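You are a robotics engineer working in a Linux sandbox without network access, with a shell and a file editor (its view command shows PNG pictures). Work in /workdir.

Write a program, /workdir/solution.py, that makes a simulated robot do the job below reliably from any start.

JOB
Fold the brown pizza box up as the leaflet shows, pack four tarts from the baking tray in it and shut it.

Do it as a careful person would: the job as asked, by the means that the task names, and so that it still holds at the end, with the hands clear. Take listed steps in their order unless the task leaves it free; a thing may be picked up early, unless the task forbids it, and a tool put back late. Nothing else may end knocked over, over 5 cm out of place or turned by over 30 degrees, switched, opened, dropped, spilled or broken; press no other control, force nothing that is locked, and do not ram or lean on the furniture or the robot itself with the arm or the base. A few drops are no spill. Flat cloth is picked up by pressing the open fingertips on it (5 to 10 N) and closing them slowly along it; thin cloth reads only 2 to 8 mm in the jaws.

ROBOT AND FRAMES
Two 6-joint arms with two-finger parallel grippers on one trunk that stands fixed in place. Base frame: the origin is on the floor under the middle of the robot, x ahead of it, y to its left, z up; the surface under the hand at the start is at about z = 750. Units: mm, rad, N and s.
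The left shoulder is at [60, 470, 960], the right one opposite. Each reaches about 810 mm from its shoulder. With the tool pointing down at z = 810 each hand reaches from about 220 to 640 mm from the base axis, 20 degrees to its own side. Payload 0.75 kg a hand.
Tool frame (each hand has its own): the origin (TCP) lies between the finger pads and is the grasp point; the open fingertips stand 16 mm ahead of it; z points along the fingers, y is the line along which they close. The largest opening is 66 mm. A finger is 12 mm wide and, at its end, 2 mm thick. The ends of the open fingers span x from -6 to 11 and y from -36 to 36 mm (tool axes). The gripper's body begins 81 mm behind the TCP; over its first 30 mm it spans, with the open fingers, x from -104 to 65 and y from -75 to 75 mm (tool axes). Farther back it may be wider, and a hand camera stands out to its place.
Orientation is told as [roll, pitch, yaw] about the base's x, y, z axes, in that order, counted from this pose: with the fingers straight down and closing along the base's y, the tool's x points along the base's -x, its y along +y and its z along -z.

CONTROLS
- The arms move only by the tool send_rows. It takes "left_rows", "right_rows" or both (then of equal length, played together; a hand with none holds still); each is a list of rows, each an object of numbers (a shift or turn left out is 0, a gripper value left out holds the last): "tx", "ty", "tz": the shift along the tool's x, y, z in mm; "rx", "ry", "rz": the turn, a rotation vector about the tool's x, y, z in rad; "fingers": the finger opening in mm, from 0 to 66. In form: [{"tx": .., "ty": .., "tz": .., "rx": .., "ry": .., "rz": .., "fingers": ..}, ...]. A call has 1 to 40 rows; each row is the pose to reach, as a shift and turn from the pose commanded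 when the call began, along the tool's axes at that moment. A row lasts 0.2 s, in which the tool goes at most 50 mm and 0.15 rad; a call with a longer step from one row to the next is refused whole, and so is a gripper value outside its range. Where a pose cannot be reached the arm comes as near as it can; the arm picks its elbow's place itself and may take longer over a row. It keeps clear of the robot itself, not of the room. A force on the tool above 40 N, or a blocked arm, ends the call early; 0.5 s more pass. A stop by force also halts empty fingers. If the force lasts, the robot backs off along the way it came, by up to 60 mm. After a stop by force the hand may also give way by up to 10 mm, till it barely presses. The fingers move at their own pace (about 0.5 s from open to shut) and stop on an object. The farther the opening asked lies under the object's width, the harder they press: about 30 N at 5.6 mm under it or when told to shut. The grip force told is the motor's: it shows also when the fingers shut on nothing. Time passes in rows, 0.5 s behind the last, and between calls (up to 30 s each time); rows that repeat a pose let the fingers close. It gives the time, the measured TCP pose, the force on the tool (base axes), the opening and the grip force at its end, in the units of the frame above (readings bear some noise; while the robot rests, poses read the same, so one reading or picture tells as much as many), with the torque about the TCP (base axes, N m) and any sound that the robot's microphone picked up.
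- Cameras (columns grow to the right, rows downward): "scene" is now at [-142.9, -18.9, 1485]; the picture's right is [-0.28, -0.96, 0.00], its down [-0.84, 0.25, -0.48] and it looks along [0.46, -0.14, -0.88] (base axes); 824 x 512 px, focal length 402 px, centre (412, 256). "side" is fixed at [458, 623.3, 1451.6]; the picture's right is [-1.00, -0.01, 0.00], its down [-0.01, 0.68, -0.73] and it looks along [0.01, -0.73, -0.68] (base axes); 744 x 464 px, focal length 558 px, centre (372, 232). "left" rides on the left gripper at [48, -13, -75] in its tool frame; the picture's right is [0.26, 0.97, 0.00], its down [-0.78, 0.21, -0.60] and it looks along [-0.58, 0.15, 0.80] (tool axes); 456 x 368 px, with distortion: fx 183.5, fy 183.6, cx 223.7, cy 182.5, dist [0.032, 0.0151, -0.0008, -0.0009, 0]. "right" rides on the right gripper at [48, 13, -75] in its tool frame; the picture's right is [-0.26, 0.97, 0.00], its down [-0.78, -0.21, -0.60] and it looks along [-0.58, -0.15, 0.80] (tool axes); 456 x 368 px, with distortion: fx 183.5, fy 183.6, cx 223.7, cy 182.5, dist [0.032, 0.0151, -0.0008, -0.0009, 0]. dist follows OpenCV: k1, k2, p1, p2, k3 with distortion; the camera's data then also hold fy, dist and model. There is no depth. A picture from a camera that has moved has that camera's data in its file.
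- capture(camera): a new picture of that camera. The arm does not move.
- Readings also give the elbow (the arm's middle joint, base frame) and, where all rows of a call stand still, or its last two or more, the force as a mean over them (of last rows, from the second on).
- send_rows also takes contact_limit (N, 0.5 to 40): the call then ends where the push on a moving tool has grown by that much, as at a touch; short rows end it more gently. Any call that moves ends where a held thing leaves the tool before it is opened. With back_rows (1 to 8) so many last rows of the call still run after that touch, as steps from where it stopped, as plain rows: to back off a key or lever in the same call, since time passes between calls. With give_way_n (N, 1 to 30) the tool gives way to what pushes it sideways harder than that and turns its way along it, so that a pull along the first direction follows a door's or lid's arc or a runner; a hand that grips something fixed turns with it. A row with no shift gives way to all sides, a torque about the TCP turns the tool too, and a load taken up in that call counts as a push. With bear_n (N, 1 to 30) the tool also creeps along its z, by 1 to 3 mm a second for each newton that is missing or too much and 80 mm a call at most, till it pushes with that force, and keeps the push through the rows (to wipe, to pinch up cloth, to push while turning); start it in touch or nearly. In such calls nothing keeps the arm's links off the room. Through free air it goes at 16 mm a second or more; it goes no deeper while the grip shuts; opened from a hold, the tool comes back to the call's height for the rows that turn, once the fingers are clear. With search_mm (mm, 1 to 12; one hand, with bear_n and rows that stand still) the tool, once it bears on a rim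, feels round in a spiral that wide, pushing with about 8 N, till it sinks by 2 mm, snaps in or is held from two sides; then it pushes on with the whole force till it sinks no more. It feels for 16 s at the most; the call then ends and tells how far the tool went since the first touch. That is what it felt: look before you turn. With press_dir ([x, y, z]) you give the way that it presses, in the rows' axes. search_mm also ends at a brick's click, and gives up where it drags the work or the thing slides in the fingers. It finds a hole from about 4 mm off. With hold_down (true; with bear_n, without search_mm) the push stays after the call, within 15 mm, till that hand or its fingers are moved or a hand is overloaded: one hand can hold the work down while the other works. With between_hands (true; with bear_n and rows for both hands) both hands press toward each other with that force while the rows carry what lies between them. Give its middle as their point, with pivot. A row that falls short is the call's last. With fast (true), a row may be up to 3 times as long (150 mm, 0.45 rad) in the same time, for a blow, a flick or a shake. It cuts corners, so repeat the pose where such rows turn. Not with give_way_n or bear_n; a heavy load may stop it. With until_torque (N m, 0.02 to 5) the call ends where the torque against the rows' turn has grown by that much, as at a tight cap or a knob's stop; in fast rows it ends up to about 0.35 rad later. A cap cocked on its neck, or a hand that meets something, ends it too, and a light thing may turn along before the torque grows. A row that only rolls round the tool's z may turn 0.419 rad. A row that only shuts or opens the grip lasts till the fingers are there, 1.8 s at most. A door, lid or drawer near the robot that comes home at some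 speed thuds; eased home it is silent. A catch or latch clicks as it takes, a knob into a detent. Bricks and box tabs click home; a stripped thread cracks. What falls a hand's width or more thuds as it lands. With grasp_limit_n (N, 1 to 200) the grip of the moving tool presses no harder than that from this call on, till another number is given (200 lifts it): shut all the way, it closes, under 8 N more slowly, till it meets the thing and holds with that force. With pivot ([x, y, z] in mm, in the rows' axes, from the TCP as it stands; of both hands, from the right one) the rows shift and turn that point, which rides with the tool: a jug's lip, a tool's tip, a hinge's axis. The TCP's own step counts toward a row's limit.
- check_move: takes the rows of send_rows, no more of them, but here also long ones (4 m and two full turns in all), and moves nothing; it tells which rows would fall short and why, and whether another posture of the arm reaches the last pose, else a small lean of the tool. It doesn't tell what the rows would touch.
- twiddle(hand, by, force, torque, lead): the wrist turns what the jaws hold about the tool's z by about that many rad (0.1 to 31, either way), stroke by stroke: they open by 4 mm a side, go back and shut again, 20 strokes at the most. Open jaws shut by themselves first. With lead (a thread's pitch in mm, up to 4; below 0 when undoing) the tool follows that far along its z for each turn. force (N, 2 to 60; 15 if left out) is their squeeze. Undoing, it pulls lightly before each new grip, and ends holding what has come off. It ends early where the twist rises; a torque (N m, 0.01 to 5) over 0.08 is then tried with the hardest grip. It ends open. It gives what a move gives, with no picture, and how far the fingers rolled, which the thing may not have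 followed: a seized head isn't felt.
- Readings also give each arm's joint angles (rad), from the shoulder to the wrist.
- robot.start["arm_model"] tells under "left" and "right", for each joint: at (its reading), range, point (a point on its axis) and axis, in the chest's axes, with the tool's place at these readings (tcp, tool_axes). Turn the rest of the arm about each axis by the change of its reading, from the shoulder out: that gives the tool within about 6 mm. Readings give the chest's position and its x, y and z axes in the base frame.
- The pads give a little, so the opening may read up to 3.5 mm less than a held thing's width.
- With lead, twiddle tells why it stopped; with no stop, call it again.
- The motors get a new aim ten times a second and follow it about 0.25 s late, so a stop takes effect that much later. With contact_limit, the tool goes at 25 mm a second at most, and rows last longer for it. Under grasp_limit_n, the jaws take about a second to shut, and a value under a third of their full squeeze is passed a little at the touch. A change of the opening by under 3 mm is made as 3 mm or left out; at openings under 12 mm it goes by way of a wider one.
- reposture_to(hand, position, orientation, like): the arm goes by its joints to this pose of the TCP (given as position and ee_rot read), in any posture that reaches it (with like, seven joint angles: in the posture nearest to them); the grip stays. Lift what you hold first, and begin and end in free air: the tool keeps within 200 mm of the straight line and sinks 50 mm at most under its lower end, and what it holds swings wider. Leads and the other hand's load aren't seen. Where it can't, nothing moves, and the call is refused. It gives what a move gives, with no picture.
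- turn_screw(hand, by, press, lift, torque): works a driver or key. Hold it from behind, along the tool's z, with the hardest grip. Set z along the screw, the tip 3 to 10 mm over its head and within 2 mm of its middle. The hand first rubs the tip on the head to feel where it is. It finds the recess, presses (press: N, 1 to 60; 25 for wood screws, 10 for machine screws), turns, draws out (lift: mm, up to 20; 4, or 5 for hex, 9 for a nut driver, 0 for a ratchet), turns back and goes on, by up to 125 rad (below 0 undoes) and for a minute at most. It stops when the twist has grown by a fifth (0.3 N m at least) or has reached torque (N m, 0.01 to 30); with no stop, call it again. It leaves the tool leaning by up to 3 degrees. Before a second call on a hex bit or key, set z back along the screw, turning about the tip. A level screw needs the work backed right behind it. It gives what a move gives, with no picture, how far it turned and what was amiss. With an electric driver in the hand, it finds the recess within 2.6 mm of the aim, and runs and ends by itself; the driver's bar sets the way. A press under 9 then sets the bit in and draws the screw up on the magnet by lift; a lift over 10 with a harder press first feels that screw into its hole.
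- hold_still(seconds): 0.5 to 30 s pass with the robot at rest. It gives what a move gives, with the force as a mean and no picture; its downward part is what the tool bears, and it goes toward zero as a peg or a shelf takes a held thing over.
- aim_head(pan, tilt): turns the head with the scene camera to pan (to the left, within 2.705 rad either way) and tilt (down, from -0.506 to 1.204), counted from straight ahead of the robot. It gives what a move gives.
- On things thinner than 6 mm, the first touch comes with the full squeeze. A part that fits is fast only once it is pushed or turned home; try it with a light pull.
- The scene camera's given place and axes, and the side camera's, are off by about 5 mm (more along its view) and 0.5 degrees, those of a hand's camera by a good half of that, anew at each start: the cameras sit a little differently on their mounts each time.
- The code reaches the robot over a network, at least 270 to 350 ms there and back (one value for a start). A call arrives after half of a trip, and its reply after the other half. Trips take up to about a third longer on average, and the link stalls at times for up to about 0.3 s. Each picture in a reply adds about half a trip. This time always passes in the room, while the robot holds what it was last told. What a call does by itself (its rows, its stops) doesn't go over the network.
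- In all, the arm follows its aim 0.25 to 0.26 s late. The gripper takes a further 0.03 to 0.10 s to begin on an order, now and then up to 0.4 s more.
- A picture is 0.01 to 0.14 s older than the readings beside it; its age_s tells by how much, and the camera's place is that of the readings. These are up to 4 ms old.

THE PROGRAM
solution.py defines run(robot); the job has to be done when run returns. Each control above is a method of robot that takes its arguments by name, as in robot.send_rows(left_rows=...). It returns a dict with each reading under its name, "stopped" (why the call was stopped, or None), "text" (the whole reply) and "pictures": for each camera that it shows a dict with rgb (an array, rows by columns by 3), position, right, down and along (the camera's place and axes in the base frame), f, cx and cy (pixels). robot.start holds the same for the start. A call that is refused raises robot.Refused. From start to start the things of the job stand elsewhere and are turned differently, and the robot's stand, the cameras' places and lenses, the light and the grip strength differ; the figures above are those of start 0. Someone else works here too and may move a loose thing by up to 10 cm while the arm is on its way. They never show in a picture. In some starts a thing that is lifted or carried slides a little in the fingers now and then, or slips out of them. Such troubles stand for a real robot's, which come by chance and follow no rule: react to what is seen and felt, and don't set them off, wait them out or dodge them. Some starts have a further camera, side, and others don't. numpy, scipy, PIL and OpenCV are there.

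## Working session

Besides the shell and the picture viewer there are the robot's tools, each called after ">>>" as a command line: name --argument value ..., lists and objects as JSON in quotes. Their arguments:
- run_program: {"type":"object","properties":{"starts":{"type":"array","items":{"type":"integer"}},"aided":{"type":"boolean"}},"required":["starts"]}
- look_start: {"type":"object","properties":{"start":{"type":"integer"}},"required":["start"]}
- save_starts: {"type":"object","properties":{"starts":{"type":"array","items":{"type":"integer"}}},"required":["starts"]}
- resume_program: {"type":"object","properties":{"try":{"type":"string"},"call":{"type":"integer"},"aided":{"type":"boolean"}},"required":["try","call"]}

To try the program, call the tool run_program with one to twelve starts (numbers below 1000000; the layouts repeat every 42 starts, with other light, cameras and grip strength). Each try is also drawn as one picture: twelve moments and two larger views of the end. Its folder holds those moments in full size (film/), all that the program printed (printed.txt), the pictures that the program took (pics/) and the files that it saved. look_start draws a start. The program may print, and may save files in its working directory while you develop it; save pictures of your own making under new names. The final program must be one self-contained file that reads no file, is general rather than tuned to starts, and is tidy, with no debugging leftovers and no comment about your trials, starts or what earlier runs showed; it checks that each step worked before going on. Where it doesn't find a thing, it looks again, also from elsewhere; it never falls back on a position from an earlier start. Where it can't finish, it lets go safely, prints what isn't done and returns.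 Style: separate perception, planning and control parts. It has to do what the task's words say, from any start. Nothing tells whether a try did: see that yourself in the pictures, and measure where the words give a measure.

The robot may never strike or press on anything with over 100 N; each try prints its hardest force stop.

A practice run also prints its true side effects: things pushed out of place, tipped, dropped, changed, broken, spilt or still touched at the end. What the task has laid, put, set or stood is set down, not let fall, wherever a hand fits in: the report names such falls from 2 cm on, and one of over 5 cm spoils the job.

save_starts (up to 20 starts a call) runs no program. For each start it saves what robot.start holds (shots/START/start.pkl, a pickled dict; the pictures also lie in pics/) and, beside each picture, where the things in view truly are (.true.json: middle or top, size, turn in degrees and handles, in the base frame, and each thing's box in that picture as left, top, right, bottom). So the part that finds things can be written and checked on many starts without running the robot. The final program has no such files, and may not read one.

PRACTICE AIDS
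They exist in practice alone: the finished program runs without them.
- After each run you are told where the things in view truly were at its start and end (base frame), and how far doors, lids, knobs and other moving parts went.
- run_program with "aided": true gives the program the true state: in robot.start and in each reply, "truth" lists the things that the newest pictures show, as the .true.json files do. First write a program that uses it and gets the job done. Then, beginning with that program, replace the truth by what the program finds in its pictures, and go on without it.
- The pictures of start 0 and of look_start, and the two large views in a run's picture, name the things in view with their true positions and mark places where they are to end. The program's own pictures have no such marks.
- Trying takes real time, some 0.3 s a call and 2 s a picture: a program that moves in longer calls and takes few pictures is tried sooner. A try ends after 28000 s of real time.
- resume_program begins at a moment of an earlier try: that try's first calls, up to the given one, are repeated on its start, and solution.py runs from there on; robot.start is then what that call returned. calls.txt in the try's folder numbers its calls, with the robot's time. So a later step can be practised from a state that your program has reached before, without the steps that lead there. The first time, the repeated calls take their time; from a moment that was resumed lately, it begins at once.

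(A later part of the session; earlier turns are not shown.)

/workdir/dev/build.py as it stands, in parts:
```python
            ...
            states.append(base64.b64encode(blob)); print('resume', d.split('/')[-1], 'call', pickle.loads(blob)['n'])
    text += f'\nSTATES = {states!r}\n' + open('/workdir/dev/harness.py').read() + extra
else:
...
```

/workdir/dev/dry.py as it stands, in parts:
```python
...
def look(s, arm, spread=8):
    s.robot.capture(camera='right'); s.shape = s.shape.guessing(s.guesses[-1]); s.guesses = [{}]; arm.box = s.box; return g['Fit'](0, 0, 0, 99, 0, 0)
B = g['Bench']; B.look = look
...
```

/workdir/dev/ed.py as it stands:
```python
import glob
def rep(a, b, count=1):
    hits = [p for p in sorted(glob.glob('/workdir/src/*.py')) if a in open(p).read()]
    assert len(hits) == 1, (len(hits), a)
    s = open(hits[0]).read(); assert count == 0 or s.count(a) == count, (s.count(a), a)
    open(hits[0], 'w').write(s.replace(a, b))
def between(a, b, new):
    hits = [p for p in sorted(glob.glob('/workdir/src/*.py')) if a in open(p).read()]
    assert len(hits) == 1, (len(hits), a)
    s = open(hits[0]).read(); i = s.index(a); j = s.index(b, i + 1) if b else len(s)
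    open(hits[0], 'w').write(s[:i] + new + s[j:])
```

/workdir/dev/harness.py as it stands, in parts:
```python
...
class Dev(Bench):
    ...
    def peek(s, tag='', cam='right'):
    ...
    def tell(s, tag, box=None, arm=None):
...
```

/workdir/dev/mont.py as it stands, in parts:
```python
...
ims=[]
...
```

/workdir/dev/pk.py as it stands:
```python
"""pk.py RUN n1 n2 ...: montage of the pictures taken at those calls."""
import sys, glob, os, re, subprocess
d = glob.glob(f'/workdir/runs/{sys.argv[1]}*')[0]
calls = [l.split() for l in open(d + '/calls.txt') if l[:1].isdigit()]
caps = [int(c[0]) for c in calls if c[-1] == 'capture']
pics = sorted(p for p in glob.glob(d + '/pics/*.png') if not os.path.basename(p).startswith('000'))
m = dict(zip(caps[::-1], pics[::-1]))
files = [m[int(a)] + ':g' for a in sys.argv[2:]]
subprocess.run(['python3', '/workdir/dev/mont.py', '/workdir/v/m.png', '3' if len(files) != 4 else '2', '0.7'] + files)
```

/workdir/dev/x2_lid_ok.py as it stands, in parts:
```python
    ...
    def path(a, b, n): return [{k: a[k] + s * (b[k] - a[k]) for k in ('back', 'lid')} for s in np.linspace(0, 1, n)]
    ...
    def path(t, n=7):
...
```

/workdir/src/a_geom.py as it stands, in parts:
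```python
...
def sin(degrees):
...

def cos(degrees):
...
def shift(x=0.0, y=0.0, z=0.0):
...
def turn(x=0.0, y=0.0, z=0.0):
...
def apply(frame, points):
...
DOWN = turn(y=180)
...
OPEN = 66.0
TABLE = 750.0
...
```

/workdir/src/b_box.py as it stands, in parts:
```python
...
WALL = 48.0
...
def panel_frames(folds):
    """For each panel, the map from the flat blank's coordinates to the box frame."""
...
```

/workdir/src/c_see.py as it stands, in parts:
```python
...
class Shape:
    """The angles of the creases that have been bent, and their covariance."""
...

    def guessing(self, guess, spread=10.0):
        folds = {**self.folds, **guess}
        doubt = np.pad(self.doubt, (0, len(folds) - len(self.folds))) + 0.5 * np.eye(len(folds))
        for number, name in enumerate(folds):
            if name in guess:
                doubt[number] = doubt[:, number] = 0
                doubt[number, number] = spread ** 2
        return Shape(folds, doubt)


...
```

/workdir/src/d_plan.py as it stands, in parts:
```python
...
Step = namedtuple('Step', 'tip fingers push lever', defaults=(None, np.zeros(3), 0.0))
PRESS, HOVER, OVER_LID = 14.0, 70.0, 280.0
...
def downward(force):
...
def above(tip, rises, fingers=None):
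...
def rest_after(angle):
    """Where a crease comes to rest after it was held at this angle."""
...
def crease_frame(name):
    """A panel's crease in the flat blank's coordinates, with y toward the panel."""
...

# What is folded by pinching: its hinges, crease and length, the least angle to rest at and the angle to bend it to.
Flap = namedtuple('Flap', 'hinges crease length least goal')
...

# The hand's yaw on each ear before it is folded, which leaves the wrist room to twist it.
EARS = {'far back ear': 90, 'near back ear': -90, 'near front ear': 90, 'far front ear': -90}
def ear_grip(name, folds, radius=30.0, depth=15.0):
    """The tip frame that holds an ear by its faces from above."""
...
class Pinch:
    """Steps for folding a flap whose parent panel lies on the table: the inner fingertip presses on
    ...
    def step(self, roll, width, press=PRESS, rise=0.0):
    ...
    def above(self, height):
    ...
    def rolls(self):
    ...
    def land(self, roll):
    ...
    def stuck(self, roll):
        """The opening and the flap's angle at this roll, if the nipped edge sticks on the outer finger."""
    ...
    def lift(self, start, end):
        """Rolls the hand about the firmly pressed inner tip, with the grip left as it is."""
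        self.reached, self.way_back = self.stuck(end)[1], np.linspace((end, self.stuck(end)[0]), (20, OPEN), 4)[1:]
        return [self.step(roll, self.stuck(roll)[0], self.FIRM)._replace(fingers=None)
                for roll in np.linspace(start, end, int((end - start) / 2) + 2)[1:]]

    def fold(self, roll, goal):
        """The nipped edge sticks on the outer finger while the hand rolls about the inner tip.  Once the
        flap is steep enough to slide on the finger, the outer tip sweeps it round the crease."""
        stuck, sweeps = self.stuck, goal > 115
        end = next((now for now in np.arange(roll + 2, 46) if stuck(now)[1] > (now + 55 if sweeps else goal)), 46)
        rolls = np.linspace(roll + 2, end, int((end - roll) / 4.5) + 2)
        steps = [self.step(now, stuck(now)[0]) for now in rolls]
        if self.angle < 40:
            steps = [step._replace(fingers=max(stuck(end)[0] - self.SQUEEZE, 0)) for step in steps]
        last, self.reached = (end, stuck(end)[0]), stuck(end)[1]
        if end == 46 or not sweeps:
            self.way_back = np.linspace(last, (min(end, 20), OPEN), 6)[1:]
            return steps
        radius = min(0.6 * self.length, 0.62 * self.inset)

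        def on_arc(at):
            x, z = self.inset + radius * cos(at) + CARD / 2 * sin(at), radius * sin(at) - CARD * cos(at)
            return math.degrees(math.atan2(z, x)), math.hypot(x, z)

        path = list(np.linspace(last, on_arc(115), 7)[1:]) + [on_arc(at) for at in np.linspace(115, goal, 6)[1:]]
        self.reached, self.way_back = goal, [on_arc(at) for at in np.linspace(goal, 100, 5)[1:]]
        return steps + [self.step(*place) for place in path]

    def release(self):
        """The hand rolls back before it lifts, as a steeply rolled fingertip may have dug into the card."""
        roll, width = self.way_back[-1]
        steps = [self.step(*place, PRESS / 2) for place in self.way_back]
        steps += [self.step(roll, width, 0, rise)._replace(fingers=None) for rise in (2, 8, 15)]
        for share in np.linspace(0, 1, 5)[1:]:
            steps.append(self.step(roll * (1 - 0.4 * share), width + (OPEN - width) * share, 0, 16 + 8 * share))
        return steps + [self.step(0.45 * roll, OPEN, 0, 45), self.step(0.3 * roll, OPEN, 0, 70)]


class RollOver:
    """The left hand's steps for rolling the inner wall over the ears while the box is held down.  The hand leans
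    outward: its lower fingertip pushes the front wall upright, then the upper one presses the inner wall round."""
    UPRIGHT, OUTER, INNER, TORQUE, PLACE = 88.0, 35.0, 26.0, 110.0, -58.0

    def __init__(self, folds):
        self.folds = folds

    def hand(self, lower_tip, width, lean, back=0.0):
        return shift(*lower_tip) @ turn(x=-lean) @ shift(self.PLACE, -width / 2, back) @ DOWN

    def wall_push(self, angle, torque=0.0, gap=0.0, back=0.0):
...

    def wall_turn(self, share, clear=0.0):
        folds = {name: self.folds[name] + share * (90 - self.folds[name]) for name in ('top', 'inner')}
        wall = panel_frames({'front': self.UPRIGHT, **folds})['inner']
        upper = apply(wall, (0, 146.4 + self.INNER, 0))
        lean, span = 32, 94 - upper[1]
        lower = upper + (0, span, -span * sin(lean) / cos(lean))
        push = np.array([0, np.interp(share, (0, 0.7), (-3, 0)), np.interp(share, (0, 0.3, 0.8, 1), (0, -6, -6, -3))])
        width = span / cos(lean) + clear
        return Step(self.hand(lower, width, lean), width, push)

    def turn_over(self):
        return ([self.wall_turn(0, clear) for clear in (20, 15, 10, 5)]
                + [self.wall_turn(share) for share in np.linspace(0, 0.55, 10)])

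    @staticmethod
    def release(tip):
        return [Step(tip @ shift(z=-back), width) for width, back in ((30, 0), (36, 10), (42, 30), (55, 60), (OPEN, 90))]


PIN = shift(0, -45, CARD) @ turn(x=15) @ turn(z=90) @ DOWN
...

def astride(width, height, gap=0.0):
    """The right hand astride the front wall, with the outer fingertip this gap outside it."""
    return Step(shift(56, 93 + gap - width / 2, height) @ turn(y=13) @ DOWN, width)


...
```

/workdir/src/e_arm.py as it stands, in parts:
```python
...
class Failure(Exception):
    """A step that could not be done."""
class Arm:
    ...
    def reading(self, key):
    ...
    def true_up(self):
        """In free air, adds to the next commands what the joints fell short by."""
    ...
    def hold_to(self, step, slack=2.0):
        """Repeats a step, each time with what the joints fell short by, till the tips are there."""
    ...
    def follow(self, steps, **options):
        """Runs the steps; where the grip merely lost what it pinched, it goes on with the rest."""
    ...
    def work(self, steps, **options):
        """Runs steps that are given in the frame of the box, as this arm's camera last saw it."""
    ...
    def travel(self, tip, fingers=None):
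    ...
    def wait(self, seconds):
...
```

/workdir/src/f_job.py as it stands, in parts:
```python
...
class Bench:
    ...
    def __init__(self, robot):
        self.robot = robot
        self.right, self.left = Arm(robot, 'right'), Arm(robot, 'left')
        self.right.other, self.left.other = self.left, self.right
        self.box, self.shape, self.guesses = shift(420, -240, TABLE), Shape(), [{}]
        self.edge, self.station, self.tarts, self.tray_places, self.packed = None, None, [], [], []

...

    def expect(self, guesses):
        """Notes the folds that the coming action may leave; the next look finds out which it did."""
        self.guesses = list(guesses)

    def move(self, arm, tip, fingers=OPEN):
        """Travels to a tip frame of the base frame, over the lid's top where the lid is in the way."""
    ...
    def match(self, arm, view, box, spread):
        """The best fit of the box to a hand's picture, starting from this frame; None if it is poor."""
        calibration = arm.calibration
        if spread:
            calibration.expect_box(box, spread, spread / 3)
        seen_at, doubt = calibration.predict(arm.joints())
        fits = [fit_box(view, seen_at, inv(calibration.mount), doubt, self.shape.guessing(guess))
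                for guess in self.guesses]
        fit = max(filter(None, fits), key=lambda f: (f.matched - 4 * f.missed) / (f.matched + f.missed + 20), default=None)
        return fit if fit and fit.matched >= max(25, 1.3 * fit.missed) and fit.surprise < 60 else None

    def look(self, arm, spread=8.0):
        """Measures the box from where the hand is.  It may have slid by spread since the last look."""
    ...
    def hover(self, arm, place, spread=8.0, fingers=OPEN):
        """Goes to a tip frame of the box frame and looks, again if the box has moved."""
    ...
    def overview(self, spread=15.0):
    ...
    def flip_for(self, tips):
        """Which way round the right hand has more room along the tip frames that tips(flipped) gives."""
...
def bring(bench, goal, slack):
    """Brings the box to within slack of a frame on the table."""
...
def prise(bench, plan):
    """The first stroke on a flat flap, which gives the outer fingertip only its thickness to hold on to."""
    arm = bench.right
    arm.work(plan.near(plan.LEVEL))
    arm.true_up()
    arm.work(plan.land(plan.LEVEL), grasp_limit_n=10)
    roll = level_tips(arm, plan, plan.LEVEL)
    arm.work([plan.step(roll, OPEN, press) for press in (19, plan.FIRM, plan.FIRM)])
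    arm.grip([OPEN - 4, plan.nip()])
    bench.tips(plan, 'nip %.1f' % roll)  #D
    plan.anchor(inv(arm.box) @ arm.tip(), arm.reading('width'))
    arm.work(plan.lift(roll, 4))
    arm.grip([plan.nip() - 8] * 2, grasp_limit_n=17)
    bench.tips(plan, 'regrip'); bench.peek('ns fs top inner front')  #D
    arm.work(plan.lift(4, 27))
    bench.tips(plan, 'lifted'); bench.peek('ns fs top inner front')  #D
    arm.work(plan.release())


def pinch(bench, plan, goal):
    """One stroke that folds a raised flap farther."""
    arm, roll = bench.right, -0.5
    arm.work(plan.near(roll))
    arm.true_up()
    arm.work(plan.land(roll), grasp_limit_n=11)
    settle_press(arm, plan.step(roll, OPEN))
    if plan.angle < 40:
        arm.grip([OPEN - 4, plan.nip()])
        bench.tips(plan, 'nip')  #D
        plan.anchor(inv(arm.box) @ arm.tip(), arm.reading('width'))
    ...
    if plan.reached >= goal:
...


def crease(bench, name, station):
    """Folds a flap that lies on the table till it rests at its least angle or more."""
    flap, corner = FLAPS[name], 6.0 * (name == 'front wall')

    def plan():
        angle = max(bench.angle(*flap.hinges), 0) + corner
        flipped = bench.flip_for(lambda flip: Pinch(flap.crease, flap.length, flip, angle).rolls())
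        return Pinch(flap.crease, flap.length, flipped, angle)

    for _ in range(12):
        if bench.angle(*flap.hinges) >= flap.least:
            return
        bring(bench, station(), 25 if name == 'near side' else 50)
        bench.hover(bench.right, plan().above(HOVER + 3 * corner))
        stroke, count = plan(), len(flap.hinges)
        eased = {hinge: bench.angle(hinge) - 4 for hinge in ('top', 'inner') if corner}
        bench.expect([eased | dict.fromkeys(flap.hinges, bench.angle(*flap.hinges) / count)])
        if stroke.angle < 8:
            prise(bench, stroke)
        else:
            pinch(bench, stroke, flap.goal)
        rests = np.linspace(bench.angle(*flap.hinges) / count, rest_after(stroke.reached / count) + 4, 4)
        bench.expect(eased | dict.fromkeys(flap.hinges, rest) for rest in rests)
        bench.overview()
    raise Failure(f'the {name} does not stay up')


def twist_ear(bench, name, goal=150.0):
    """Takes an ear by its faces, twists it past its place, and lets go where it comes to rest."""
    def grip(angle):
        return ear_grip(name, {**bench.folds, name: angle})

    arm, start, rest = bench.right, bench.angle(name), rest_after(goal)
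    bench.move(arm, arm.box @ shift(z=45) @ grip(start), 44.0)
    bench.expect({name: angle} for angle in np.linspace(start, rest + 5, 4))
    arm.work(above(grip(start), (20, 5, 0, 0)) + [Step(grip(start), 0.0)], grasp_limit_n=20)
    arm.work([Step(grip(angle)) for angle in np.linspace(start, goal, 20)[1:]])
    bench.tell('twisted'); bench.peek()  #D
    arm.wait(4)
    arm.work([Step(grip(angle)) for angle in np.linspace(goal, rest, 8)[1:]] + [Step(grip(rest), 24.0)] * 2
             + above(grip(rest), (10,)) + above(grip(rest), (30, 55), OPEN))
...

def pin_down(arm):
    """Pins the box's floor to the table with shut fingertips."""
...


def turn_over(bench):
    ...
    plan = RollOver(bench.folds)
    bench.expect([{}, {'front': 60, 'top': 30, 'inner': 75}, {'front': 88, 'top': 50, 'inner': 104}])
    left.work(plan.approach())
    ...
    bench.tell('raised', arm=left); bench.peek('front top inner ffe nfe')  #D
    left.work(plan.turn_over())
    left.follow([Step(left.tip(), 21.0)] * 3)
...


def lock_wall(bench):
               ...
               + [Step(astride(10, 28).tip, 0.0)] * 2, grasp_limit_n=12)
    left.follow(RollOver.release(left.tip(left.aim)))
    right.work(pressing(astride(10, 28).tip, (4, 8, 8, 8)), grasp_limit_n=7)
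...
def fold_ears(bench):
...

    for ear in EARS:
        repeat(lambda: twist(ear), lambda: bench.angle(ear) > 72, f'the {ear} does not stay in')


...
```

```bash
cd /workdir && grep -v "^[0-9]* lookR.*] $" runs/058_start0/out.txt | sed -e 's/lookR.*T\[[^]]*\]/look/' | cut -c1-170 | sed -n '/stage 2/,$p' | head -120
```

```text
== stage 2 folding the ears call 171 t392
180 twisted tip [75 -61 35] err [-1 1 0] F [-4 -1 0] w2 g18
181 peek [423 -279 -3] fbe=146
185 look fbe=63(85)
188 twisted tip [75 -62 34] err [-2 -0 -0] F [-4 -0 0] w2 g18
189 peek [438 -270 -12] fbe=141
193 look fbe=62(84)
196 twisted tip [76 -63 35] err [-0 -1 -0] F [-4 -1 1] w2 g19
197 peek [443 -271 -13] fbe=148
201 look fbe=73(88)
204 twisted tip [-78 -62 36] err [0 -0 0] F [0 1 2] w2 g19
205 peek [442 -268 -10] fbe=88 nbe=147
209 look nbe=63(86) fbe=72(88)
212 twisted tip [-79 -63 35] err [-1 -1 -1] F [2 1 0] w2 g18
213 peek [437 -265 -9] fbe=88 nbe=148
217 look nbe=95(88) fbe=73(88)
220 twisted tip [-78 62 36] err [1 0 0] F [2 3 -2] w2 g18
221 peek [432 -270 -11] fbe=88 nfe=147
225 look nfe=92(86) nbe=95(88) fbe=72(88)
228 twisted tip [76 60 35] err [-0 -2 -0] F [-5 -3 0] w2 g19
229 peek [447 -297 1] fbe=88 ffe=136 nbe=88
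233 searched [452 -303 2] T[445 -295 2]
233 look nbe=96(88) ffe=74(76) fbe=80(88)
235 look nbe=96(88) fbe=80(88)
== stage 3 creasing the front wall call 235 t601
237 look nbe=96(88) fbe=80(88)
243 nip -1.2 in [-12 3] /12 out [48 1] w60 g12 F [-1 1 14]
244 swept 56 in [-9 3] /12 out [26 39] w49 g0 F [1 1 19]
245 peek [446 -298 3] fbe=88 nbe=88
249 look nbe=97(88) fbe=80(88)
251 look nbe=97(88) fbe=80(88)
256 nip -1.8 in [-11 2] /11 out [49 0] w60 g11 F [-2 -0 13]
257 swept 57 in [-5 4] /11 out [30 39] w49 g6 F [3 5 17]
258 peek [446 -304 4] fbe=88 inner=16 nbe=88 top=34
262 look top=7(?) inner=6(?) nbe=97(88) fbe=80(88)
264 look nbe=97(88) fbe=80(88)
267 nip -0.5 in [-12 2] /12 out [48 2] w59 g11 F [-1 -2 20]
268 swept 70 in [-5 4] /13 out [28 38] w47 g9 F [1 3 20]
269 peek [446 -310 4] fbe=88 inner=28 nbe=87 top=34
273 look top=11(?) inner=11(?) nbe=98(87) fbe=80(88)
275 look nbe=98(87) fbe=80(88)
278 nip -0.5 in [-12 2] /14 out [44 2] w56 g8 F [0 -1 18]
279 swept 77 in [-3 4] /11 out [26 35] w43 g4 F [3 2 19]
280 peek [445 -315 5] fbe=88 inner=40 nbe=87 top=32
284 look top=14(?) inner=14(?) nbe=98(87) fbe=80(88)
286 look nbe=98(87) fbe=80(88)
290 nip -0.5 in [-14 2] /16 out [41 1] w55 g7 F [-0 -1 16]
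   STOP 291 stopped in row 12 (right hand): the held thing left the tool; the comm [0.2, 0.0, 4.7]
293 swept 85 in [-8 4] /13 out [18 30] w37 g0 F [2 3 7]
294 peek [445 -321 5] fbe=88 inner=59 nbe=87 top=32
298 look top=23(?) inner=20(?) nbe=99(87) fbe=80(88)
300 look inner=21(30) nbe=99(87) fbe=80(88)
303 swept 176 in [-14 7] /23 out [-5 12] w11 g7 F [-2 2 19]
304 peek [444 -330 5] fbe=88 inner=118 nbe=87
309 look top=45(?) inner=47(?) nbe=99(87) fbe=80(88)
311 look top=40(22) inner=51(69) nbe=99(87) fbe=80(88)
316 nip -1.8 in [-2 2] /6 out [55 1] w57 g10 F [1 1 13]
317 swept 55 in [-1 4] /4 out [35 40] w51 g10 F [2 3 21]
318 peek [444 -341 5] fbe=87 front=44 inner=70 nbe=87
322 look front=12(?) nbe=100(87) fbe=80(87)
324 look front=18(20) top=37(22) inner=56(69) nbe=100(87) fbe=80(87)
328 nip -0.5 in [-8 2] /10 out [48 1] w56 g8 F [-0 1 16]
329 swept 76 in [-2 4] /8 out [30 37] w45 g9 F [3 4 20]
330 peek [443 -347 6] fbe=87 ffe=84 front=68 inner=69 nbe=87 top=27
334 look front=25(?) nbe=100(87)
336 look front=26(33) top=38(22) inner=58(69) nbe=100(87)
340 look nbe=100(87)
342 look front=29(33) top=37(22) inner=57(69) nbe=100(87)
345 nip -0.5 in [-14 3] /15 out [40 2] w54 g4 F [-1 -2 21]
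346 swept 86 in [-10 4] /12 out [19 28] w38 g1 F [0 1 18]
347 peek [420 -280 1] ffe=106 front=93 nbe=87 nfe=106 top=24
352 look front=48(?) top=33(?) inner=52(58) nbe=100(87)
== stage 4 rolling the front wall over call 352 t866
356 look top=33(22) nbe=100(87)
360 look nbe=100(87)
362 lookL 223/12 s1 [378 -201 1] z0 T[369 -199 0] top=29(22) nbe=100(87)
364 lookL 178/6 s4 [369 -202 -1] z1 T[369 -199 0] nbe=100(87)
366 lookL 190/10 s1 [371 -203 -0] z1 T[369 -199 0] nbe=100(87)
368 lookL 196/6 s2 [371 -202 -0] z1 T[369 -199 0] nbe=100(87)
370 look nbe=100(87)
374 lookL 144/8 s1 [372 -202 -0] z-0 T[369 -199 0] nbe=100(87)
376 raised tip [-57 67 53] err [1 0 -1] F [-3 9 0] w66 g0
377 peek [369 -199 0] ffe=100 front=89 inner=65 nbe=87 nfe=92 top=19
379 hooked tip [-55 80 47] err [3 3 2] F [-3 9 1] w22 g12
   STOP 380 stopped in row 4 (left hand): the held thing left the tool; the comman [-0.8, -0.3, -2.5]
384 peek [374 -230 2] ffe=83 front=62 inner=75 nbe=87 nfe=86 top=23
389 pinched tip [60 86 29] err [4 -2 1] F [2 -1 11] w25 g6
390 peek [388 -231 9] ffe=80 fs=71 front=66 inner=50 nbe=87 nfe=85 top=21
390 TROUBLE the inner wall does not lie against the front wall lock_wall:1514 < roll_front:1791
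391 peek [388 -231 9] fs=71 front=66 nbe=87
398 scan 0.84 [390 -234 3] T[380 -228 5]
400 look nbe=100(87) fs=78(69)
404 look nbe=100(87) fs=77(69)
408 look ns=82(78) nbe=100(87) fs=77(69)
410 lookL 206/44 s1 [371 -201 0] z1 T[368 -199 0] nbe=100(87)
412 lookL 204/15 s3 [370 -202 0] z2 T[368 -199 0] nbe=100(87)
414 lookL 190/30 s2 [371 -201 1] z1 T[368 -199 0] nbe=100(87)
416 lookL 204/23 s2 [372 -201 1] z1 T[368 -199 0] nbe=100(87)
418 look nbe=100(87)
422 lookL 154/21 s1 [372 -202 0] z-0 T[368 -199 0] nbe=101(87)
424 raised tip [-56 66 53] err [2 -0 -1] F [-2 9 1] w66 g0
425 peek [368 -199 0] ffe=110 front=89 inner=62 nbe=87 nfe=91 top=18
427 hooked tip [-56 77 50] err [1 2 0] F [-1 4 -1] w24 g9
429 peek [370 -219 1] ffe=86 front=77 inner=74 nbe=87 nfe=87 top=23
434 pinched tip [60 86 30] err [4 -2 2] F [4 1 12] w23 g8
435 peek [381 -230 7] ffe=79 front=65 inner=48 nbe=87 nfe=85 top=21
435 TROUBLE the inner wall does not lie against the front wall lock_wall:1514 < roll_front:1791
436 peek [381 -230 7] front=65 nbe=87
GAVE UP
real 641 s
```

```bash
cd /workdir && for s in 0 14; do grep -v "^[0-9]* lookR.*] $" runs/058_start$s/out.txt | sed -e 's/lookR.*T\[[^]]*\]/look/' | cut -c1-170 | sed -n '1,/stage 2/p' | grep -A3 "swept 1[0-9][0-9]"; done; python3 dev/pk.py 058_start0 374 377 384 390
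```

```text
74 swept 148 in [-20 4] /23 out [-8 13] w15 g2 F [0 2 18]
75 peek [447 -242 -23] ns=132
80 look ns=79(78)
92 nip -2.4 in [-11 2] /12 out [48 -0] w60 g11 F [-1 1 12]
--
154 swept 148 in [-24 4] /24 out [-13 13] w15 g0 F [2 1 13]
155 peek [375 -298 2] fs=116
160 look fs=68(65)
165 swept 148 in [-42 4] /40 out [-22 19] w26 g4 F [1 1 9]
166 peek [363 -301 3] fs=136
171 look fs=82(80)
== stage 2 folding the ears call 171 t392
46 swept 101 in [-8 4] /17 out [12 25] w30 g2 F [2 7 20]
47 peek [421 -342 27] ns=98
51 look ns=53(49)
   STOP 57 stopped in row 13 (right hand): the held thing left the tool; the comm [-2.5, -1.2, 3.6]
59 swept 148 in [-36 4] /29 out [-21 15] w19 g0 F [1 7 13]
60 peek [442 -336 26] ns=121
65 look ns=74(70)
71 swept 148 in [-44 3] /45 out [-22 19] w27 g3 F [-0 2 25]
72 peek [456 -331 23] nbe=-10 nfe=-10 ns=140
77 look ns=80(80)
90 nip -1.8 in [-12 3] /12 out [48 1] w60 g12 F [-0 2 14]
--
138 swept 148 in [-16 4] /21 out [-6 13] w14 g2 F [2 1 12]
139 peek [343 -304 2] fs=126
144 look fs=78(75)
== stage 2 folding the ears call 144 t298
```

View /workdir/v/m.png

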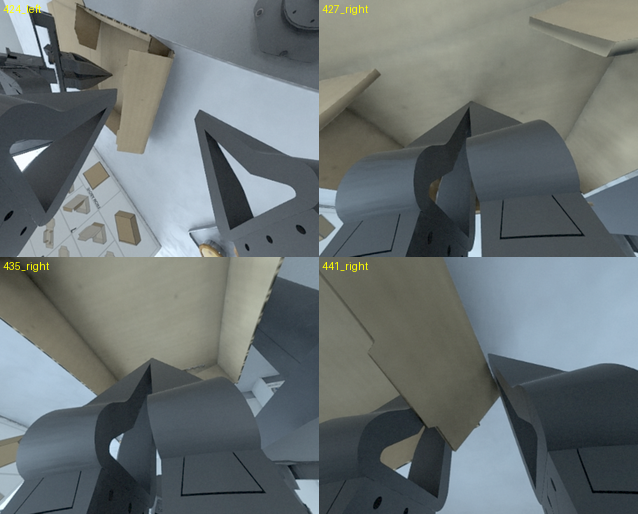

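```bash
cd /workdir && cat > /tmp/e.py <<'EOF'
import sys; sys.path.insert(0, '/workdir/dev')
from ed import *
between("# What is folded by pinching:", "# The hand's yaw on each ear", '''# What is folded by pinching: each hinge's share of the fold, its crease and length,
# the angle that it should rest at and the angle to bend it to.
Flap = namedtuple('Flap', 'hinges crease length rest goal')
FLAPS = {
    'near side': Flap({'near side': 1}, crease_frame('near side'), WALL, 83, 156),
    'far side': Flap({'far side': 1}, crease_frame('far side'), WALL, 83, 156),
    'inner wall': Flap({'top': 0.27, 'inner': 0.73}, shift(0, 143), 48.5, 102, 176),
    'front wall': Flap({'front': 1}, crease_frame('front'), 54.5, 25, 76),
}


def folded(flap, angle):
    return {hinge: share * angle for hinge, share in flap.hinges.items()}


''')
between("    def release(self):\n        \"\"\"The hand rolls back", "class RollOver", '''    def release(self, opening):
        """The hand eases off and rolls back before it lifts, as a steeply rolled fingertip may have dug into the card."""
        steps = [self.step(*self.way_back[0], PRESS / 2)._replace(fingers=None)] * 2
        for roll, width in self.way_back[1:]:
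            opening = min(width, opening + 6)
            steps.append(self.step(roll, opening, PRESS / 2))
        steps += [self.step(roll, opening, 0, rise)._replace(fingers=None) for rise in (2, 8, 15)]
        for share in np.linspace(0, 1, 5)[1:]:
            steps.append(self.step(roll * (1 - 0.4 * share), opening + (OPEN - opening) * share, 0, 16 + 8 * share))
        return steps + [self.step(0.45 * roll, OPEN, 0, 45), self.step(0.3 * roll, OPEN, 0, 70)]


''')
rep("np.linspace((end, self.stuck(end)[0]), (20, OPEN), 4)[1:]", "np.linspace((end, self.stuck(end)[0]), (20, OPEN), 5)")
rep("np.linspace(last, (min(end, 20), OPEN), 6)[1:]", "np.linspace(last, (min(end, 20), OPEN), 6)")
rep("np.linspace(goal, 100, 5)[1:]]", "np.linspace(goal, 100, 6)]")
rep("arm.work(plan.release())", "arm.work(plan.release(arm.reading('width')))", 2)
rep("arm.work(plan.land(roll), grasp_limit_n=11)", "arm.work(plan.land(roll), grasp_limit_n=11 if plan.angle < 40 else 16)")
between("def crease(bench, name, station):", "def pin_down", '''def crease(bench, name, station):
    """Folds a flap that lies on the table till it rests at its angle, or nearly so after two full sweeps."""
    flap, corner, sweeps = FLAPS[name], 6.0 * (name == 'front wall'), 0

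    def angle():
        return max(bench.angle(*flap.hinges), 0)

    def plan():
        flipped = bench.flip_for(lambda flip: Pinch(flap.crease, flap.length, flip, angle() + corner).rolls())
        return Pinch(flap.crease, flap.length, flipped, angle() + corner)

    for _ in range(12):
        if angle() >= flap.rest * (0.88 if sweeps > 1 else 1):
            return
        bring(bench, station(), 25 if name == 'near side' else 50)
        bench.hover(bench.right, plan().above(HOVER + 3 * corner))
        stroke = plan()
        bench.expect([folded(flap, angle())])
        if angle() < 7:
            prise(bench, stroke)
        else:
            pinch(bench, stroke, flap.goal)
        sweeps += stroke.reached >= flap.goal
        bench.expect(folded(flap, rest) for rest in np.linspace(angle(), rest_after(stroke.reached), 4))
        bench.overview()
    raise Failure(f'the {name} does not stay up')


def twist_ear(bench, name, goal=150.0):
    """Takes an ear by its faces, twists it past its place, and lets go where it comes to rest."""
    def grip(angle):
        return ear_grip(name, {**bench.folds, name: angle})

    arm, start, rest = bench.right, bench.angle(name), rest_after(goal)
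    bench.move(arm, arm.box @ shift(z=45) @ grip(start), 44.0)
    bench.expect({name: angle} for angle in (start, 45, rest))
    arm.work(above(grip(start), (20, 5, 0, 0)) + [Step(grip(start), 0.0)], grasp_limit_n=20)
    arm.work([Step(grip(angle)) for angle in np.linspace(start, goal, 20)[1:]])
    bench.tell('twisted'); bench.peek()  #D
    arm.wait(4)
    held = arm.reading('width') > 1
    arm.work([Step(grip(angle)) for angle in np.linspace(goal, rest, 8)[1:]] + [Step(grip(rest), 24.0)] * 2
             + above(grip(rest), (10,)) + above(grip(rest), (30, 55), OPEN))
    if held:
        bench.expect(({name: angle} for angle in (start, rest - 3)), 2)
    bench.overview()


''')
rep('''    def expect(self, guesses):
        """Notes the folds that the coming action may leave; the next look finds out which it did."""
        self.guesses = list(guesses)
''', '''    def expect(self, guesses, doubt=10.0):
        """Notes the folds that the coming action may leave; the next look finds out which it did."""
        self.guesses, self.guess_doubt = list(guesses), doubt
''')
rep("self.shape.guessing(guess))\n", "self.shape.guessing(guess, self.guess_doubt))\n")
rep("        self.box, self.shape, self.guesses = shift(420, -240, TABLE), Shape(), [{}]\n", "        self.box, self.shape = shift(420, -240, TABLE), Shape()\n        self.guesses, self.guess_doubt = [{}], 0.0\n")
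rep("def guessing(self, guess, spread=10.0):", "def guessing(self, guess, spread):")
rep("UPRIGHT, OUTER, INNER, TORQUE, PLACE = 88.0, 35.0, 26.0, 110.0, -58.0", "UPRIGHT, OUTER, INNER, TORQUE, PLACE = 88.0, 35.0, 30.0, 130.0, -58.0\n    HOOKED = {'front': UPRIGHT, 'top': 52, 'inner': 88}")
between("    def wall_turn(self, share, clear=0.0):", "    @staticmethod", '''    def wall_turn(self, share, clear=0.0):
        folds = between({**self.folds, 'front': self.UPRIGHT}, self.HOOKED, 101)[round(100 * share)]
        upper = apply(panel_frames(folds)['inner'], (0, 146.4 + self.INNER, 0))
        lean, span = 32, 94 - upper[1]
        lower = upper + (0, span, -span * sin(lean) / cos(lean))
        push = np.array([0, np.interp(share, (0, 0.6), (-4, -1)), np.interp(share, (0, 0.4, 1), (0, -7, -11))])
        width = span / cos(lean) + clear
        return Step(self.hand(lower, width, lean), width, push, -width / 2 * min(3 * share, 1))

    def reach_over(self):
        return [self.wall_turn(0, clear) for clear in (20, 15, 10, 5)]

    def turn_over(self, start, end):
        return [self.wall_turn(share) for share in np.linspace(start, end, 7)]

''')
between("    left.work(plan.turn_over())", "    left.follow(RollOver.release", '''    left.work(plan.reach_over())
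    for shares in ((0, 0.5), (0.5, 1)):
        left.work(plan.turn_over(*shares))
        bench.tell('turning', arm=left)  #D
        left.hold_to(plan.wall_turn(shares[1]), 3)
        bench.tell('turned', arm=left); bench.peek('front top inner ffe nfe', 'left')  #D
    left.grip([plan.wall_turn(1).fingers - 7] * 2)
    bench.tell('hooked', arm=left); bench.peek('front top inner ffe nfe', 'left')  #D
    right.work(above(PIN, (2, 10, 40, 80)))
    bench.tell('unpinned', arm=left); bench.peek('front top inner ffe nfe')  #D


def lock_wall(bench):
    """The right hand squeezes the inner wall against the front wall; the left presses its tabs into the slots."""
    left, right = bench.left, bench.right
    right.travel(right.box @ astride(56, 95, 23).tip, 56.0)
    right.work([astride(56, height, 23) for height in (80, 68, 68)])
    right.true_up()
    right.work([astride(56, height, 23, push) for height, push in ((55, 0), (45, 1), (36, 3), (30, 5), (30, 5))]
               + [astride(33 + gap, 30, gap, 5) for gap in (16, 9, 3)], grasp_limit_n=18)
    bench.tell('astride'); bench.peek('front top inner ffe nfe')  #D
    right.work([astride(width, 28, gap, 4) for width, gap in ((30, 1), (25, 0), (20, 0), (15, 0), (11, 0))]
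               + [astride(10, 28, 0, 4)._replace(fingers=0.0)] * 2)
    bench.tell('squeezed'); bench.peek('front top inner ffe nfe')  #D
''')
rep('''def astride(width, height, gap=0.0):''', '''def astride(width, height, gap=0.0, push=0.0):''')
rep('''@ turn(y=13) @ DOWN, width)''', '''@ turn(y=13) @ DOWN, width, downward(push))''')
rep("bench.expect([{}, {'front': 60, 'top': 30, 'inner': 75}, {'front': 88, 'top': 50, 'inner': 104}])", "bench.expect([{}, {'front': 50, 'top': 35, 'inner': 75}, {'front': 65, 'top': 45, 'inner': 80}])")
rep("lambda: bench.angle(ear) > 72", "lambda: bench.angle(ear) > 70")
EOF
python3 /tmp/e.py && sed -i 's/s.shape.guessing(s.guesses\[-1\])/s.shape.guessing(s.guesses[-1], 5)/' dev/dry.py && python3 dev/build.py dev && for s in 0 1 6 14; do python3 dev/dry.py $s; done
```

```text
01:37
0 sim time 1087
1 sim time 1112
6 sim time 996
14 sim time 1051
```

```bash
cd /workdir && python3 dev/build.py dev MAX_TROUBLES=3 && cat > dev/log.sh <<'EOF'
#!/bin/bash
# log.sh RUN_startN [from-stage] [to-stage]: the log without the looks that changed nothing
grep -v "^[0-9]* look[RL].*] $" /workdir/runs/$1/out.txt | sed -e 's/lookR.*T\[[^]]*\]/look/' | cut -c1-170 | sed -n "/stage ${2:-0}/,/stage ${3:-99}/p"
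EOF
chmod +x dev/log.sh
```

```text
01:37
```

>>> run_program --starts '[0,1,6,10]' --aided true

```text
start 0: the program ran to its end; ended at 1908 s after 856 calls; force stops 0; side effects: tart box front is still touched; tart box roll is still touched; picture: runs/065_start0/film.png
truly, at the start (base frame, mm): brown pizza box middle [438.0, -149.0, 751.0], turned 156.0 degrees; tart middle [501.0, 224.0, 764.0], turned 87.0 degrees; brown pizza box inside top [438.0, -150.0, 753.0], turned 156.0 degrees; tart middle [564.0, 124.0, 764.0], turned 37.0 degrees; tart middle [583.0, 206.0, 764.0], turned 137.0 degrees; tart middle [482.0, 143.0, 764.0], turned -13.0 degrees; baking tray middle [532.0, 174.0, 754.0], turned -13.0 degrees; brown pizza box right front ear middle [385.0, 3.0, 751.0], turned to -0.0 degrees (shut 90.0, open 0.0); brown pizza box right side middle [337.0, -104.0, 751.0], turned to 0.0 degrees (shut 90.0, open 0.0); red towel middle [416.0, 440.0, 771.0], its own corners [[446.0, 491.0, 751.0], [460.0, 377.0, 751.0], [414.0, 402.0, 787.0], [389.0, 546.0, 751.0]], 27% lying open; brown pizza box right back ear middle [291.0, -209.0, 751.0], turned to 0.0 degrees (shut 90.0, open 0.0); brown pizza box inner wall middle [508.0, 7.0, 751.0], turned to 0.0 degrees (shut 90.0, open 0.0); brown pizza box wall top middle [497.0, -18.0, 751.0], turned to -0.0 degrees (shut 90.0, open 0.0); brown pizza box front wall middle [486.0, -43.0, 751.0], turned to -0.0 degrees (shut 90.0, open 0.0); brown pizza box back wall middle [391.0, -255.0, 751.0], turned to -0.0 degrees (shut 90.0, open 0.0); brown pizza box right lid wing middle [253.0, -317.0, 751.0], turned to 0.0 degrees (shut 90.0, open 0.0)
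truly, at the end (base frame, mm): brown pizza box middle [368.0, -234.0, 751.0], turned -178.0 degrees; tart middle [338.0, -258.0, 763.0], turned -40.0 degrees; brown pizza box inside top [368.0, -235.0, 753.0], turned -178.0 degrees; tart middle [397.0, -256.0, 763.0], turned 99.0 degrees; tart middle [401.0, -200.0, 763.0], turned 52.0 degrees; tart middle [339.0, -199.0, 763.0], turned 102.0 degrees; brown pizza box wall top middle [364.0, -105.0, 787.0], turned to 38.8 degrees (shut 90.0, open 0.0); brown pizza box inner wall middle [365.0, -127.0, 798.0], turned to 80.0 degrees (shut 90.0, open 0.0); brown pizza box front wall middle [364.0, -124.0, 767.0], turned to 41.2 degrees (shut 90.0, open 0.0); brown pizza box right front ear middle [305.0, -145.0, 778.0], turned to 84.8 degrees (shut 90.0, open 0.0); brown pizza box lid flap middle [370.0, -312.0, 971.0], turned to 44.0 degrees (shut 90.0, open 0.0); brown pizza box left front ear middle [425.0, -141.0, 778.0], turned to 84.3 degrees (shut 90.0, open 0.0); brown pizza box right side middle [279.0, -236.0, 776.0], turned to 84.3 degrees (shut 90.0, open 0.0); brown pizza box left side middle [457.0, -231.0, 776.0], turned to 84.5 degrees (shut 90.0, open 0.0); brown pizza box lid middle [371.0, -342.0, 874.0], turned to 49.5 degrees (shut 90.0, open 0.0); brown pizza box right lid wing middle [288.0, -326.0, 874.0], turned to 88.0 degrees (shut 90.0, open 0.0)
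truly, parts that move: brown pizza box right front ear turns from 90 (shut) to 0 (open) degrees: -0 at the start, -10.2 to 142.1 on the way, 84.8 at the end; brown pizza box right side turns from 90 (shut) to 0 (open) degrees: 0 at the start, 0 to 139.4 on the way, 84.3 at the end; brown pizza box right back ear turns from 90 (shut) to 0 (open) degrees: 0 at the start, -10.2 to 146.5 on the way, 85.5 at the end; brown pizza box inner wall turns from 90 (shut) to 0 (open) degrees: 0 at the start, -0.1 to 154.7 on the way, 80 at the end; brown pizza box wall top turns from 90 (shut) to 0 (open) degrees: -0 at the start, -0.1 to 81.7 on the way, 38.8 at the end; brown pizza box front wall turns from 90 (shut) to 0 (open) degrees: -0 at the start, -0.3 to 90.7 on the way, 41.2 at the end; brown pizza box back wall turns from 90 (shut) to 0 (open) degrees: -0 at the start, -3 to 91 on the way, 51.9 at the end; brown pizza box right lid wing turns from 90 (shut) to 0 (open) degrees: 0 at the start, 0 to 150.5 on the way, 88 at the end

start 1: the program ran to its end; ended at 1123 s after 494 calls; force stops 1, the hardest at 40 N; side effects: none; picture: runs/065_start1/film.png
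truly, at the start (base frame, mm): brown pizza box middle [333.0, -138.0, 751.0], turned 173.0 degrees; tart middle [493.0, 263.0, 764.0], turned 144.0 degrees; brown pizza box inside top [333.0, -140.0, 753.0], turned 173.0 degrees; tart middle [401.0, 188.0, 764.0], turned -6.0 degrees; tart middle [409.0, 271.0, 764.0], turned 94.0 degrees; tart middle [484.0, 179.0, 764.0], turned 44.0 degrees; brown pizza box front wall middle [348.0, -23.0, 751.0], turned to -0.0 degrees (shut 90.0, open 0.0); brown pizza box wall top middle [351.0, 4.0, 751.0], turned to -0.0 degrees (shut 90.0, open 0.0); brown pizza box inner wall middle [354.0, 31.0, 751.0], turned to 0.0 degrees (shut 90.0, open 0.0); brown pizza box left front ear middle [457.0, -35.0, 751.0], turned to -0.0 degrees (shut 90.0, open 0.0); brown pizza box right front ear middle [238.0, -8.0, 751.0], turned to -0.0 degrees (shut 90.0, open 0.0); brown pizza box left side middle [443.0, -152.0, 751.0], turned to 0.0 degrees (shut 90.0, open 0.0); brown pizza box right side middle [223.0, -124.0, 751.0], turned to 0.0 degrees (shut 90.0, open 0.0); baking tray middle [447.0, 225.0, 754.0], turned -6.0 degrees; brown pizza box back wall middle [318.0, -253.0, 751.0], turned to -0.0 degrees (shut 90.0, open 0.0); brown pizza box left back ear middle [428.0, -266.0, 751.0], turned to 0.0 degrees (shut 90.0, open 0.0)
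truly, at the end (base frame, mm): brown pizza box middle [419.0, -323.0, 751.0], turned -180.0 degrees; tart middle [493.0, 263.0, 764.0], turned 144.0 degrees; brown pizza box inside top [419.0, -324.0, 753.0], turned -180.0 degrees; tart middle [401.0, 188.0, 764.0], turned -6.0 degrees; tart middle [409.0, 271.0, 764.0], turned 94.0 degrees; tart middle [484.0, 179.0, 764.0], turned 44.0 degrees; brown pizza box inner wall middle [419.0, -182.0, 788.0], turned to 84.8 degrees (shut 90.0, open 0.0); brown pizza box wall top middle [419.0, -181.0, 764.0], turned to 1.5 degrees (shut 90.0, open 0.0); brown pizza box front wall middle [419.0, -207.0, 757.0], turned to 13.7 degrees (shut 90.0, open 0.0); brown pizza box left front ear middle [480.0, -230.0, 779.0], turned to 82.4 degrees (shut 90.0, open 0.0); brown pizza box right front ear middle [359.0, -231.0, 778.0], turned to 82.6 degrees (shut 90.0, open 0.0); brown pizza box left side middle [509.0, -322.0, 775.0], turned to 82.0 degrees (shut 90.0, open 0.0); brown pizza box right side middle [330.0, -323.0, 776.0], turned to 84.8 degrees (shut 90.0, open 0.0); brown pizza box left back ear middle [482.0, -414.0, 779.0], turned to 82.4 degrees (shut 90.0, open 0.0); brown pizza box right back ear middle [357.0, -414.0, 778.0], turned to 83.0 degrees (shut 90.0, open 0.0); red towel middle [316.0, 540.0, 771.0], its own corners [[346.0, 591.0, 751.0], [360.0, 477.0, 751.0], [314.0, 502.0, 787.0], [289.0, 646.0, 751.0]], 27% lying open
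truly, parts that move: brown pizza box front wall turns from 90 (shut) to 0 (open) degrees: -0 at the start, -0.2 to 19.4 on the way, 13.7 at the end; brown pizza box wall top turns from 90 (shut) to 0 (open) degrees: -0 at the start, -0.3 to 11.3 on the way, 1.5 at the end; brown pizza box inner wall turns from 90 (shut) to 0 (open) degrees: 0 at the start, -0.1 to 146.1 on the way, 84.8 at the end; brown pizza box left front ear turns from 90 (shut) to 0 (open) degrees: -0 at the start, -5.9 to 143.4 on the way, 82.4 at the end; brown pizza box right front ear turns from 90 (shut) to 0 (open) degrees: -0 at the start, -18.2 to 144.1 on the way, 82.6 at the end; brown pizza box left side turns from 90 (shut) to 0 (open) degrees: 0 at the start, 0 to 138.2 on the way, 82 at the end; brown pizza box right side turns from 90 (shut) to 0 (open) degrees: 0 at the start, 0 to 142.6 on the way, 84.8 at the end; brown pizza box back wall turns from 90 (shut) to 0 (open) degrees: -0 at the start, -0.4 to 0.3 on the way, 0 at the end

start 6: the program ran to its end; ended at 1797 s after 822 calls; force stops 1, the hardest at 40 N; side effects: tart box lid is still touched; picture: runs/065_start6/film.png
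truly, at the start (base frame, mm): brown pizza box middle [366.0, -313.0, 751.0], turned 168.0 degrees; tart middle [309.0, 50.0, 764.0], turned -118.0 degrees; brown pizza box inside top [366.0, -314.0, 753.0], turned 168.0 degrees; tart middle [396.0, -31.0, 764.0], turned 92.0 degrees; tart middle [393.0, 53.0, 764.0], turned 142.0 degrees; tart middle [312.0, -34.0, 764.0], turned -168.0 degrees; baking tray middle [352.0, 10.0, 754.0], turned 92.0 degrees; brown pizza box right side middle [258.0, -290.0, 751.0], turned to 0.0 degrees (shut 90.0, open 0.0); brown pizza box front wall middle [389.0, -199.0, 751.0], turned to -0.0 degrees (shut 90.0, open 0.0); brown pizza box right front ear middle [281.0, -175.0, 751.0], turned to -0.0 degrees (shut 90.0, open 0.0); brown pizza box wall top middle [395.0, -172.0, 751.0], turned to -0.0 degrees (shut 90.0, open 0.0); brown pizza box inner wall middle [400.0, -146.0, 751.0], turned to 0.0 degrees (shut 90.0, open 0.0); brown pizza box back wall middle [343.0, -426.0, 751.0], turned to -0.0 degrees (shut 90.0, open 0.0); brown pizza box right back ear middle [235.0, -403.0, 751.0], turned to 0.0 degrees (shut 90.0, open 0.0); brown pizza box left side middle [474.0, -335.0, 751.0], turned to 0.0 degrees (shut 90.0, open 0.0); brown pizza box left front ear middle [498.0, -220.0, 751.0], turned to -0.0 degrees (shut 90.0, open 0.0)
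truly, at the end (base frame, mm): brown pizza box middle [370.0, -261.0, 751.0], turned 175.0 degrees; tart middle [335.0, -283.0, 763.0], turned 172.0 degrees; brown pizza box inside top [370.0, -262.0, 753.0], turned 175.0 degrees; tart middle [397.0, -290.0, 763.0], turned 169.0 degrees; tart middle [403.0, -234.0, 763.0], turned -142.0 degrees; tart middle [344.0, -228.0, 763.0], turned 112.0 degrees; brown pizza box back wall middle [362.0, -353.0, 776.0], turned to 86.7 degrees (shut 90.0, open 0.0); brown pizza box right back ear middle [302.0, -343.0, 777.0], turned to 89.2 degrees (shut 90.0, open 0.0); brown pizza box lid middle [369.0, -276.0, 836.0], turned to 68.3 degrees (shut 90.0, open 0.0); brown pizza box left back ear middle [428.0, -349.0, 780.0], turned to 102.1 degrees (shut 90.0, open 0.0); brown pizza box wall top middle [382.0, -127.0, 780.0], turned to 40.5 degrees (shut 90.0, open 0.0); brown pizza box right lid wing middle [287.0, -258.0, 821.0], turned to 86.0 degrees (shut 90.0, open 0.0); brown pizza box inner wall middle [380.0, -148.0, 792.0], turned to 84.3 degrees (shut 90.0, open 0.0); brown pizza box right side middle [283.0, -253.0, 776.0], turned to 87.5 degrees (shut 90.0, open 0.0); brown pizza box lid flap middle [377.0, -180.0, 866.0], turned to 44.0 degrees (shut 90.0, open 0.0); brown pizza box front wall middle [380.0, -149.0, 764.0], turned to 31.0 degrees (shut 90.0, open 0.0)
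truly, parts that move: brown pizza box right side turns from 90 (shut) to 0 (open) degrees: 0 at the start, 0 to 143.5 on the way, 87.5 at the end; brown pizza box front wall turns from 90 (shut) to 0 (open) degrees: -0 at the start, -0.2 to 90.6 on the way, 31 at the end; brown pizza box right front ear turns from 90 (shut) to 0 (open) degrees: -0 at the start, -20.5 to 136.4 on the way, 80.6 at the end; brown pizza box wall top turns from 90 (shut) to 0 (open) degrees: -0 at the start, -0.1 to 80.9 on the way, 40.5 at the end; brown pizza box inner wall turns from 90 (shut) to 0 (open) degrees: 0 at the start, 0 to 154.9 on the way, 84.3 at the end; brown pizza box back wall turns from 90 (shut) to 0 (open) degrees: -0 at the start, -1.8 to 90.8 on the way, 86.7 at the end; brown pizza box right back ear turns from 90 (shut) to 0 (open) degrees: 0 at the start, -20.5 to 142.4 on the way, 89.2 at the end; brown pizza box left side turns from 90 (shut) to 0 (open) degrees: 0 at the start, 0 to 140 on the way, 76.9 at the end

start 10: the program ran to its end; ended at 1322 s after 586 calls; force stops 0; side effects: none; picture: runs/065_start10/film.png
truly, at the start (base frame, mm): brown pizza box middle [418.0, -247.0, 751.0], turned -162.0 degrees; tart middle [488.0, 103.0, 764.0], turned -111.0 degrees; brown pizza box inside top [418.0, -248.0, 753.0], turned -162.0 degrees; tart middle [584.0, 33.0, 764.0], turned 99.0 degrees; tart middle [571.0, 116.0, 764.0], turned 149.0 degrees; tart middle [501.0, 20.0, 764.0], turned -161.0 degrees; brown pizza box inner wall middle [366.0, -85.0, 751.0], turned to 0.0 degrees (shut 90.0, open 0.0); brown pizza box right side middle [312.0, -281.0, 751.0], turned to 0.0 degrees (shut 90.0, open 0.0); brown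 pizza box front wall middle [382.0, -137.0, 751.0], turned to -0.0 degrees (shut 90.0, open 0.0); brown pizza box right front ear middle [277.0, -169.0, 751.0], turned to -0.0 degrees (shut 90.0, open 0.0); brown pizza box wall top middle [374.0, -110.0, 751.0], turned to -0.0 degrees (shut 90.0, open 0.0); baking tray middle [536.0, 68.0, 754.0], turned 99.0 degrees; brown pizza box left side middle [523.0, -213.0, 751.0], turned to 0.0 degrees (shut 90.0, open 0.0); brown pizza box back wall middle [453.0, -357.0, 751.0], turned to -0.0 degrees (shut 90.0, open 0.0); brown pizza box left front ear middle [487.0, -101.0, 751.0], turned to -0.0 degrees (shut 90.0, open 0.0); brown pizza box right back ear middle [348.0, -390.0, 751.0], turned to 0.0 degrees (shut 90.0, open 0.0)
truly, at the end (base frame, mm): brown pizza box middle [426.0, -325.0, 752.0], turned 180.0 degrees; tart middle [488.0, 103.0, 764.0], turned -111.0 degrees; brown pizza box inside top [426.0, -326.0, 753.0], turned 180.0 degrees; tart middle [584.0, 33.0, 764.0], turned 99.0 degrees; tart middle [571.0, 116.0, 764.0], turned 149.0 degrees; tart middle [501.0, 20.0, 764.0], turned -161.0 degrees; brown pizza box inner wall middle [426.0, -189.0, 793.0], turned to 87.1 degrees (shut 90.0, open 0.0); brown pizza box wall top middle [426.0, -185.0, 769.0], turned to 1.5 degrees (shut 90.0, open 0.0); brown pizza box front wall middle [426.0, -210.0, 760.0], turned to 20.3 degrees (shut 90.0, open 0.0); brown pizza box right front ear middle [363.0, -229.0, 781.0], turned to 75.3 degrees (shut 90.0, open 0.0); brown pizza box left front ear middle [488.0, -232.0, 780.0], turned to 81.7 degrees (shut 90.0, open 0.0); brown pizza box right side middle [335.0, -325.0, 775.0], turned to 78.4 degrees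 (shut 90.0, open 0.0); brown pizza box left side middle [516.0, -325.0, 775.0], turned to 81.4 degrees (shut 90.0, open 0.0); brown pizza box right back ear middle [361.0, -416.0, 780.0], turned to 83.0 degrees (shut 90.0, open 0.0); brown pizza box left back ear middle [489.0, -415.0, 779.0], turned to 84.6 degrees (shut 90.0, open 0.0); brown pizza box back wall middle [426.0, -440.0, 752.0], turned to -0.0 degrees (shut 90.0, open 0.0)
truly, parts that move: brown pizza box inner wall turns from 90 (shut) to 0 (open) degrees: 0 at the start, -0.2 to 148.8 on the way, 87.1 at the end; brown pizza box right side turns from 90 (shut) to 0 (open) degrees: 0 at the start, 0 to 145.3 on the way, 78.4 at the end; brown pizza box front wall turns from 90 (shut) to 0 (open) degrees: -0 at the start, -0.2 to 27.4 on the way, 20.3 at the end; brown pizza box right front ear turns from 90 (shut) to 0 (open) degrees: -0 at the start, -25.5 to 129.6 on the way, 75.3 at the end; brown pizza box wall top turns from 90 (shut) to 0 (open) degrees: -0 at the start, -0.2 to 13.4 on the way, 1.5 at the end; brown pizza box left side turns from 90 (shut) to 0 (open) degrees: 0 at the start, 0 to 138 on the way, 81.4 at the end; brown pizza box back wall turns from 90 (shut) to 0 (open) degrees: -0 at the start, -0.3 to 0.3 on the way, -0 at the end; brown pizza box left front ear turns from 90 (shut) to 0 (open) degrees: -0 at the start, -5 to 142.9 on the way, 81.7 at the end
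```

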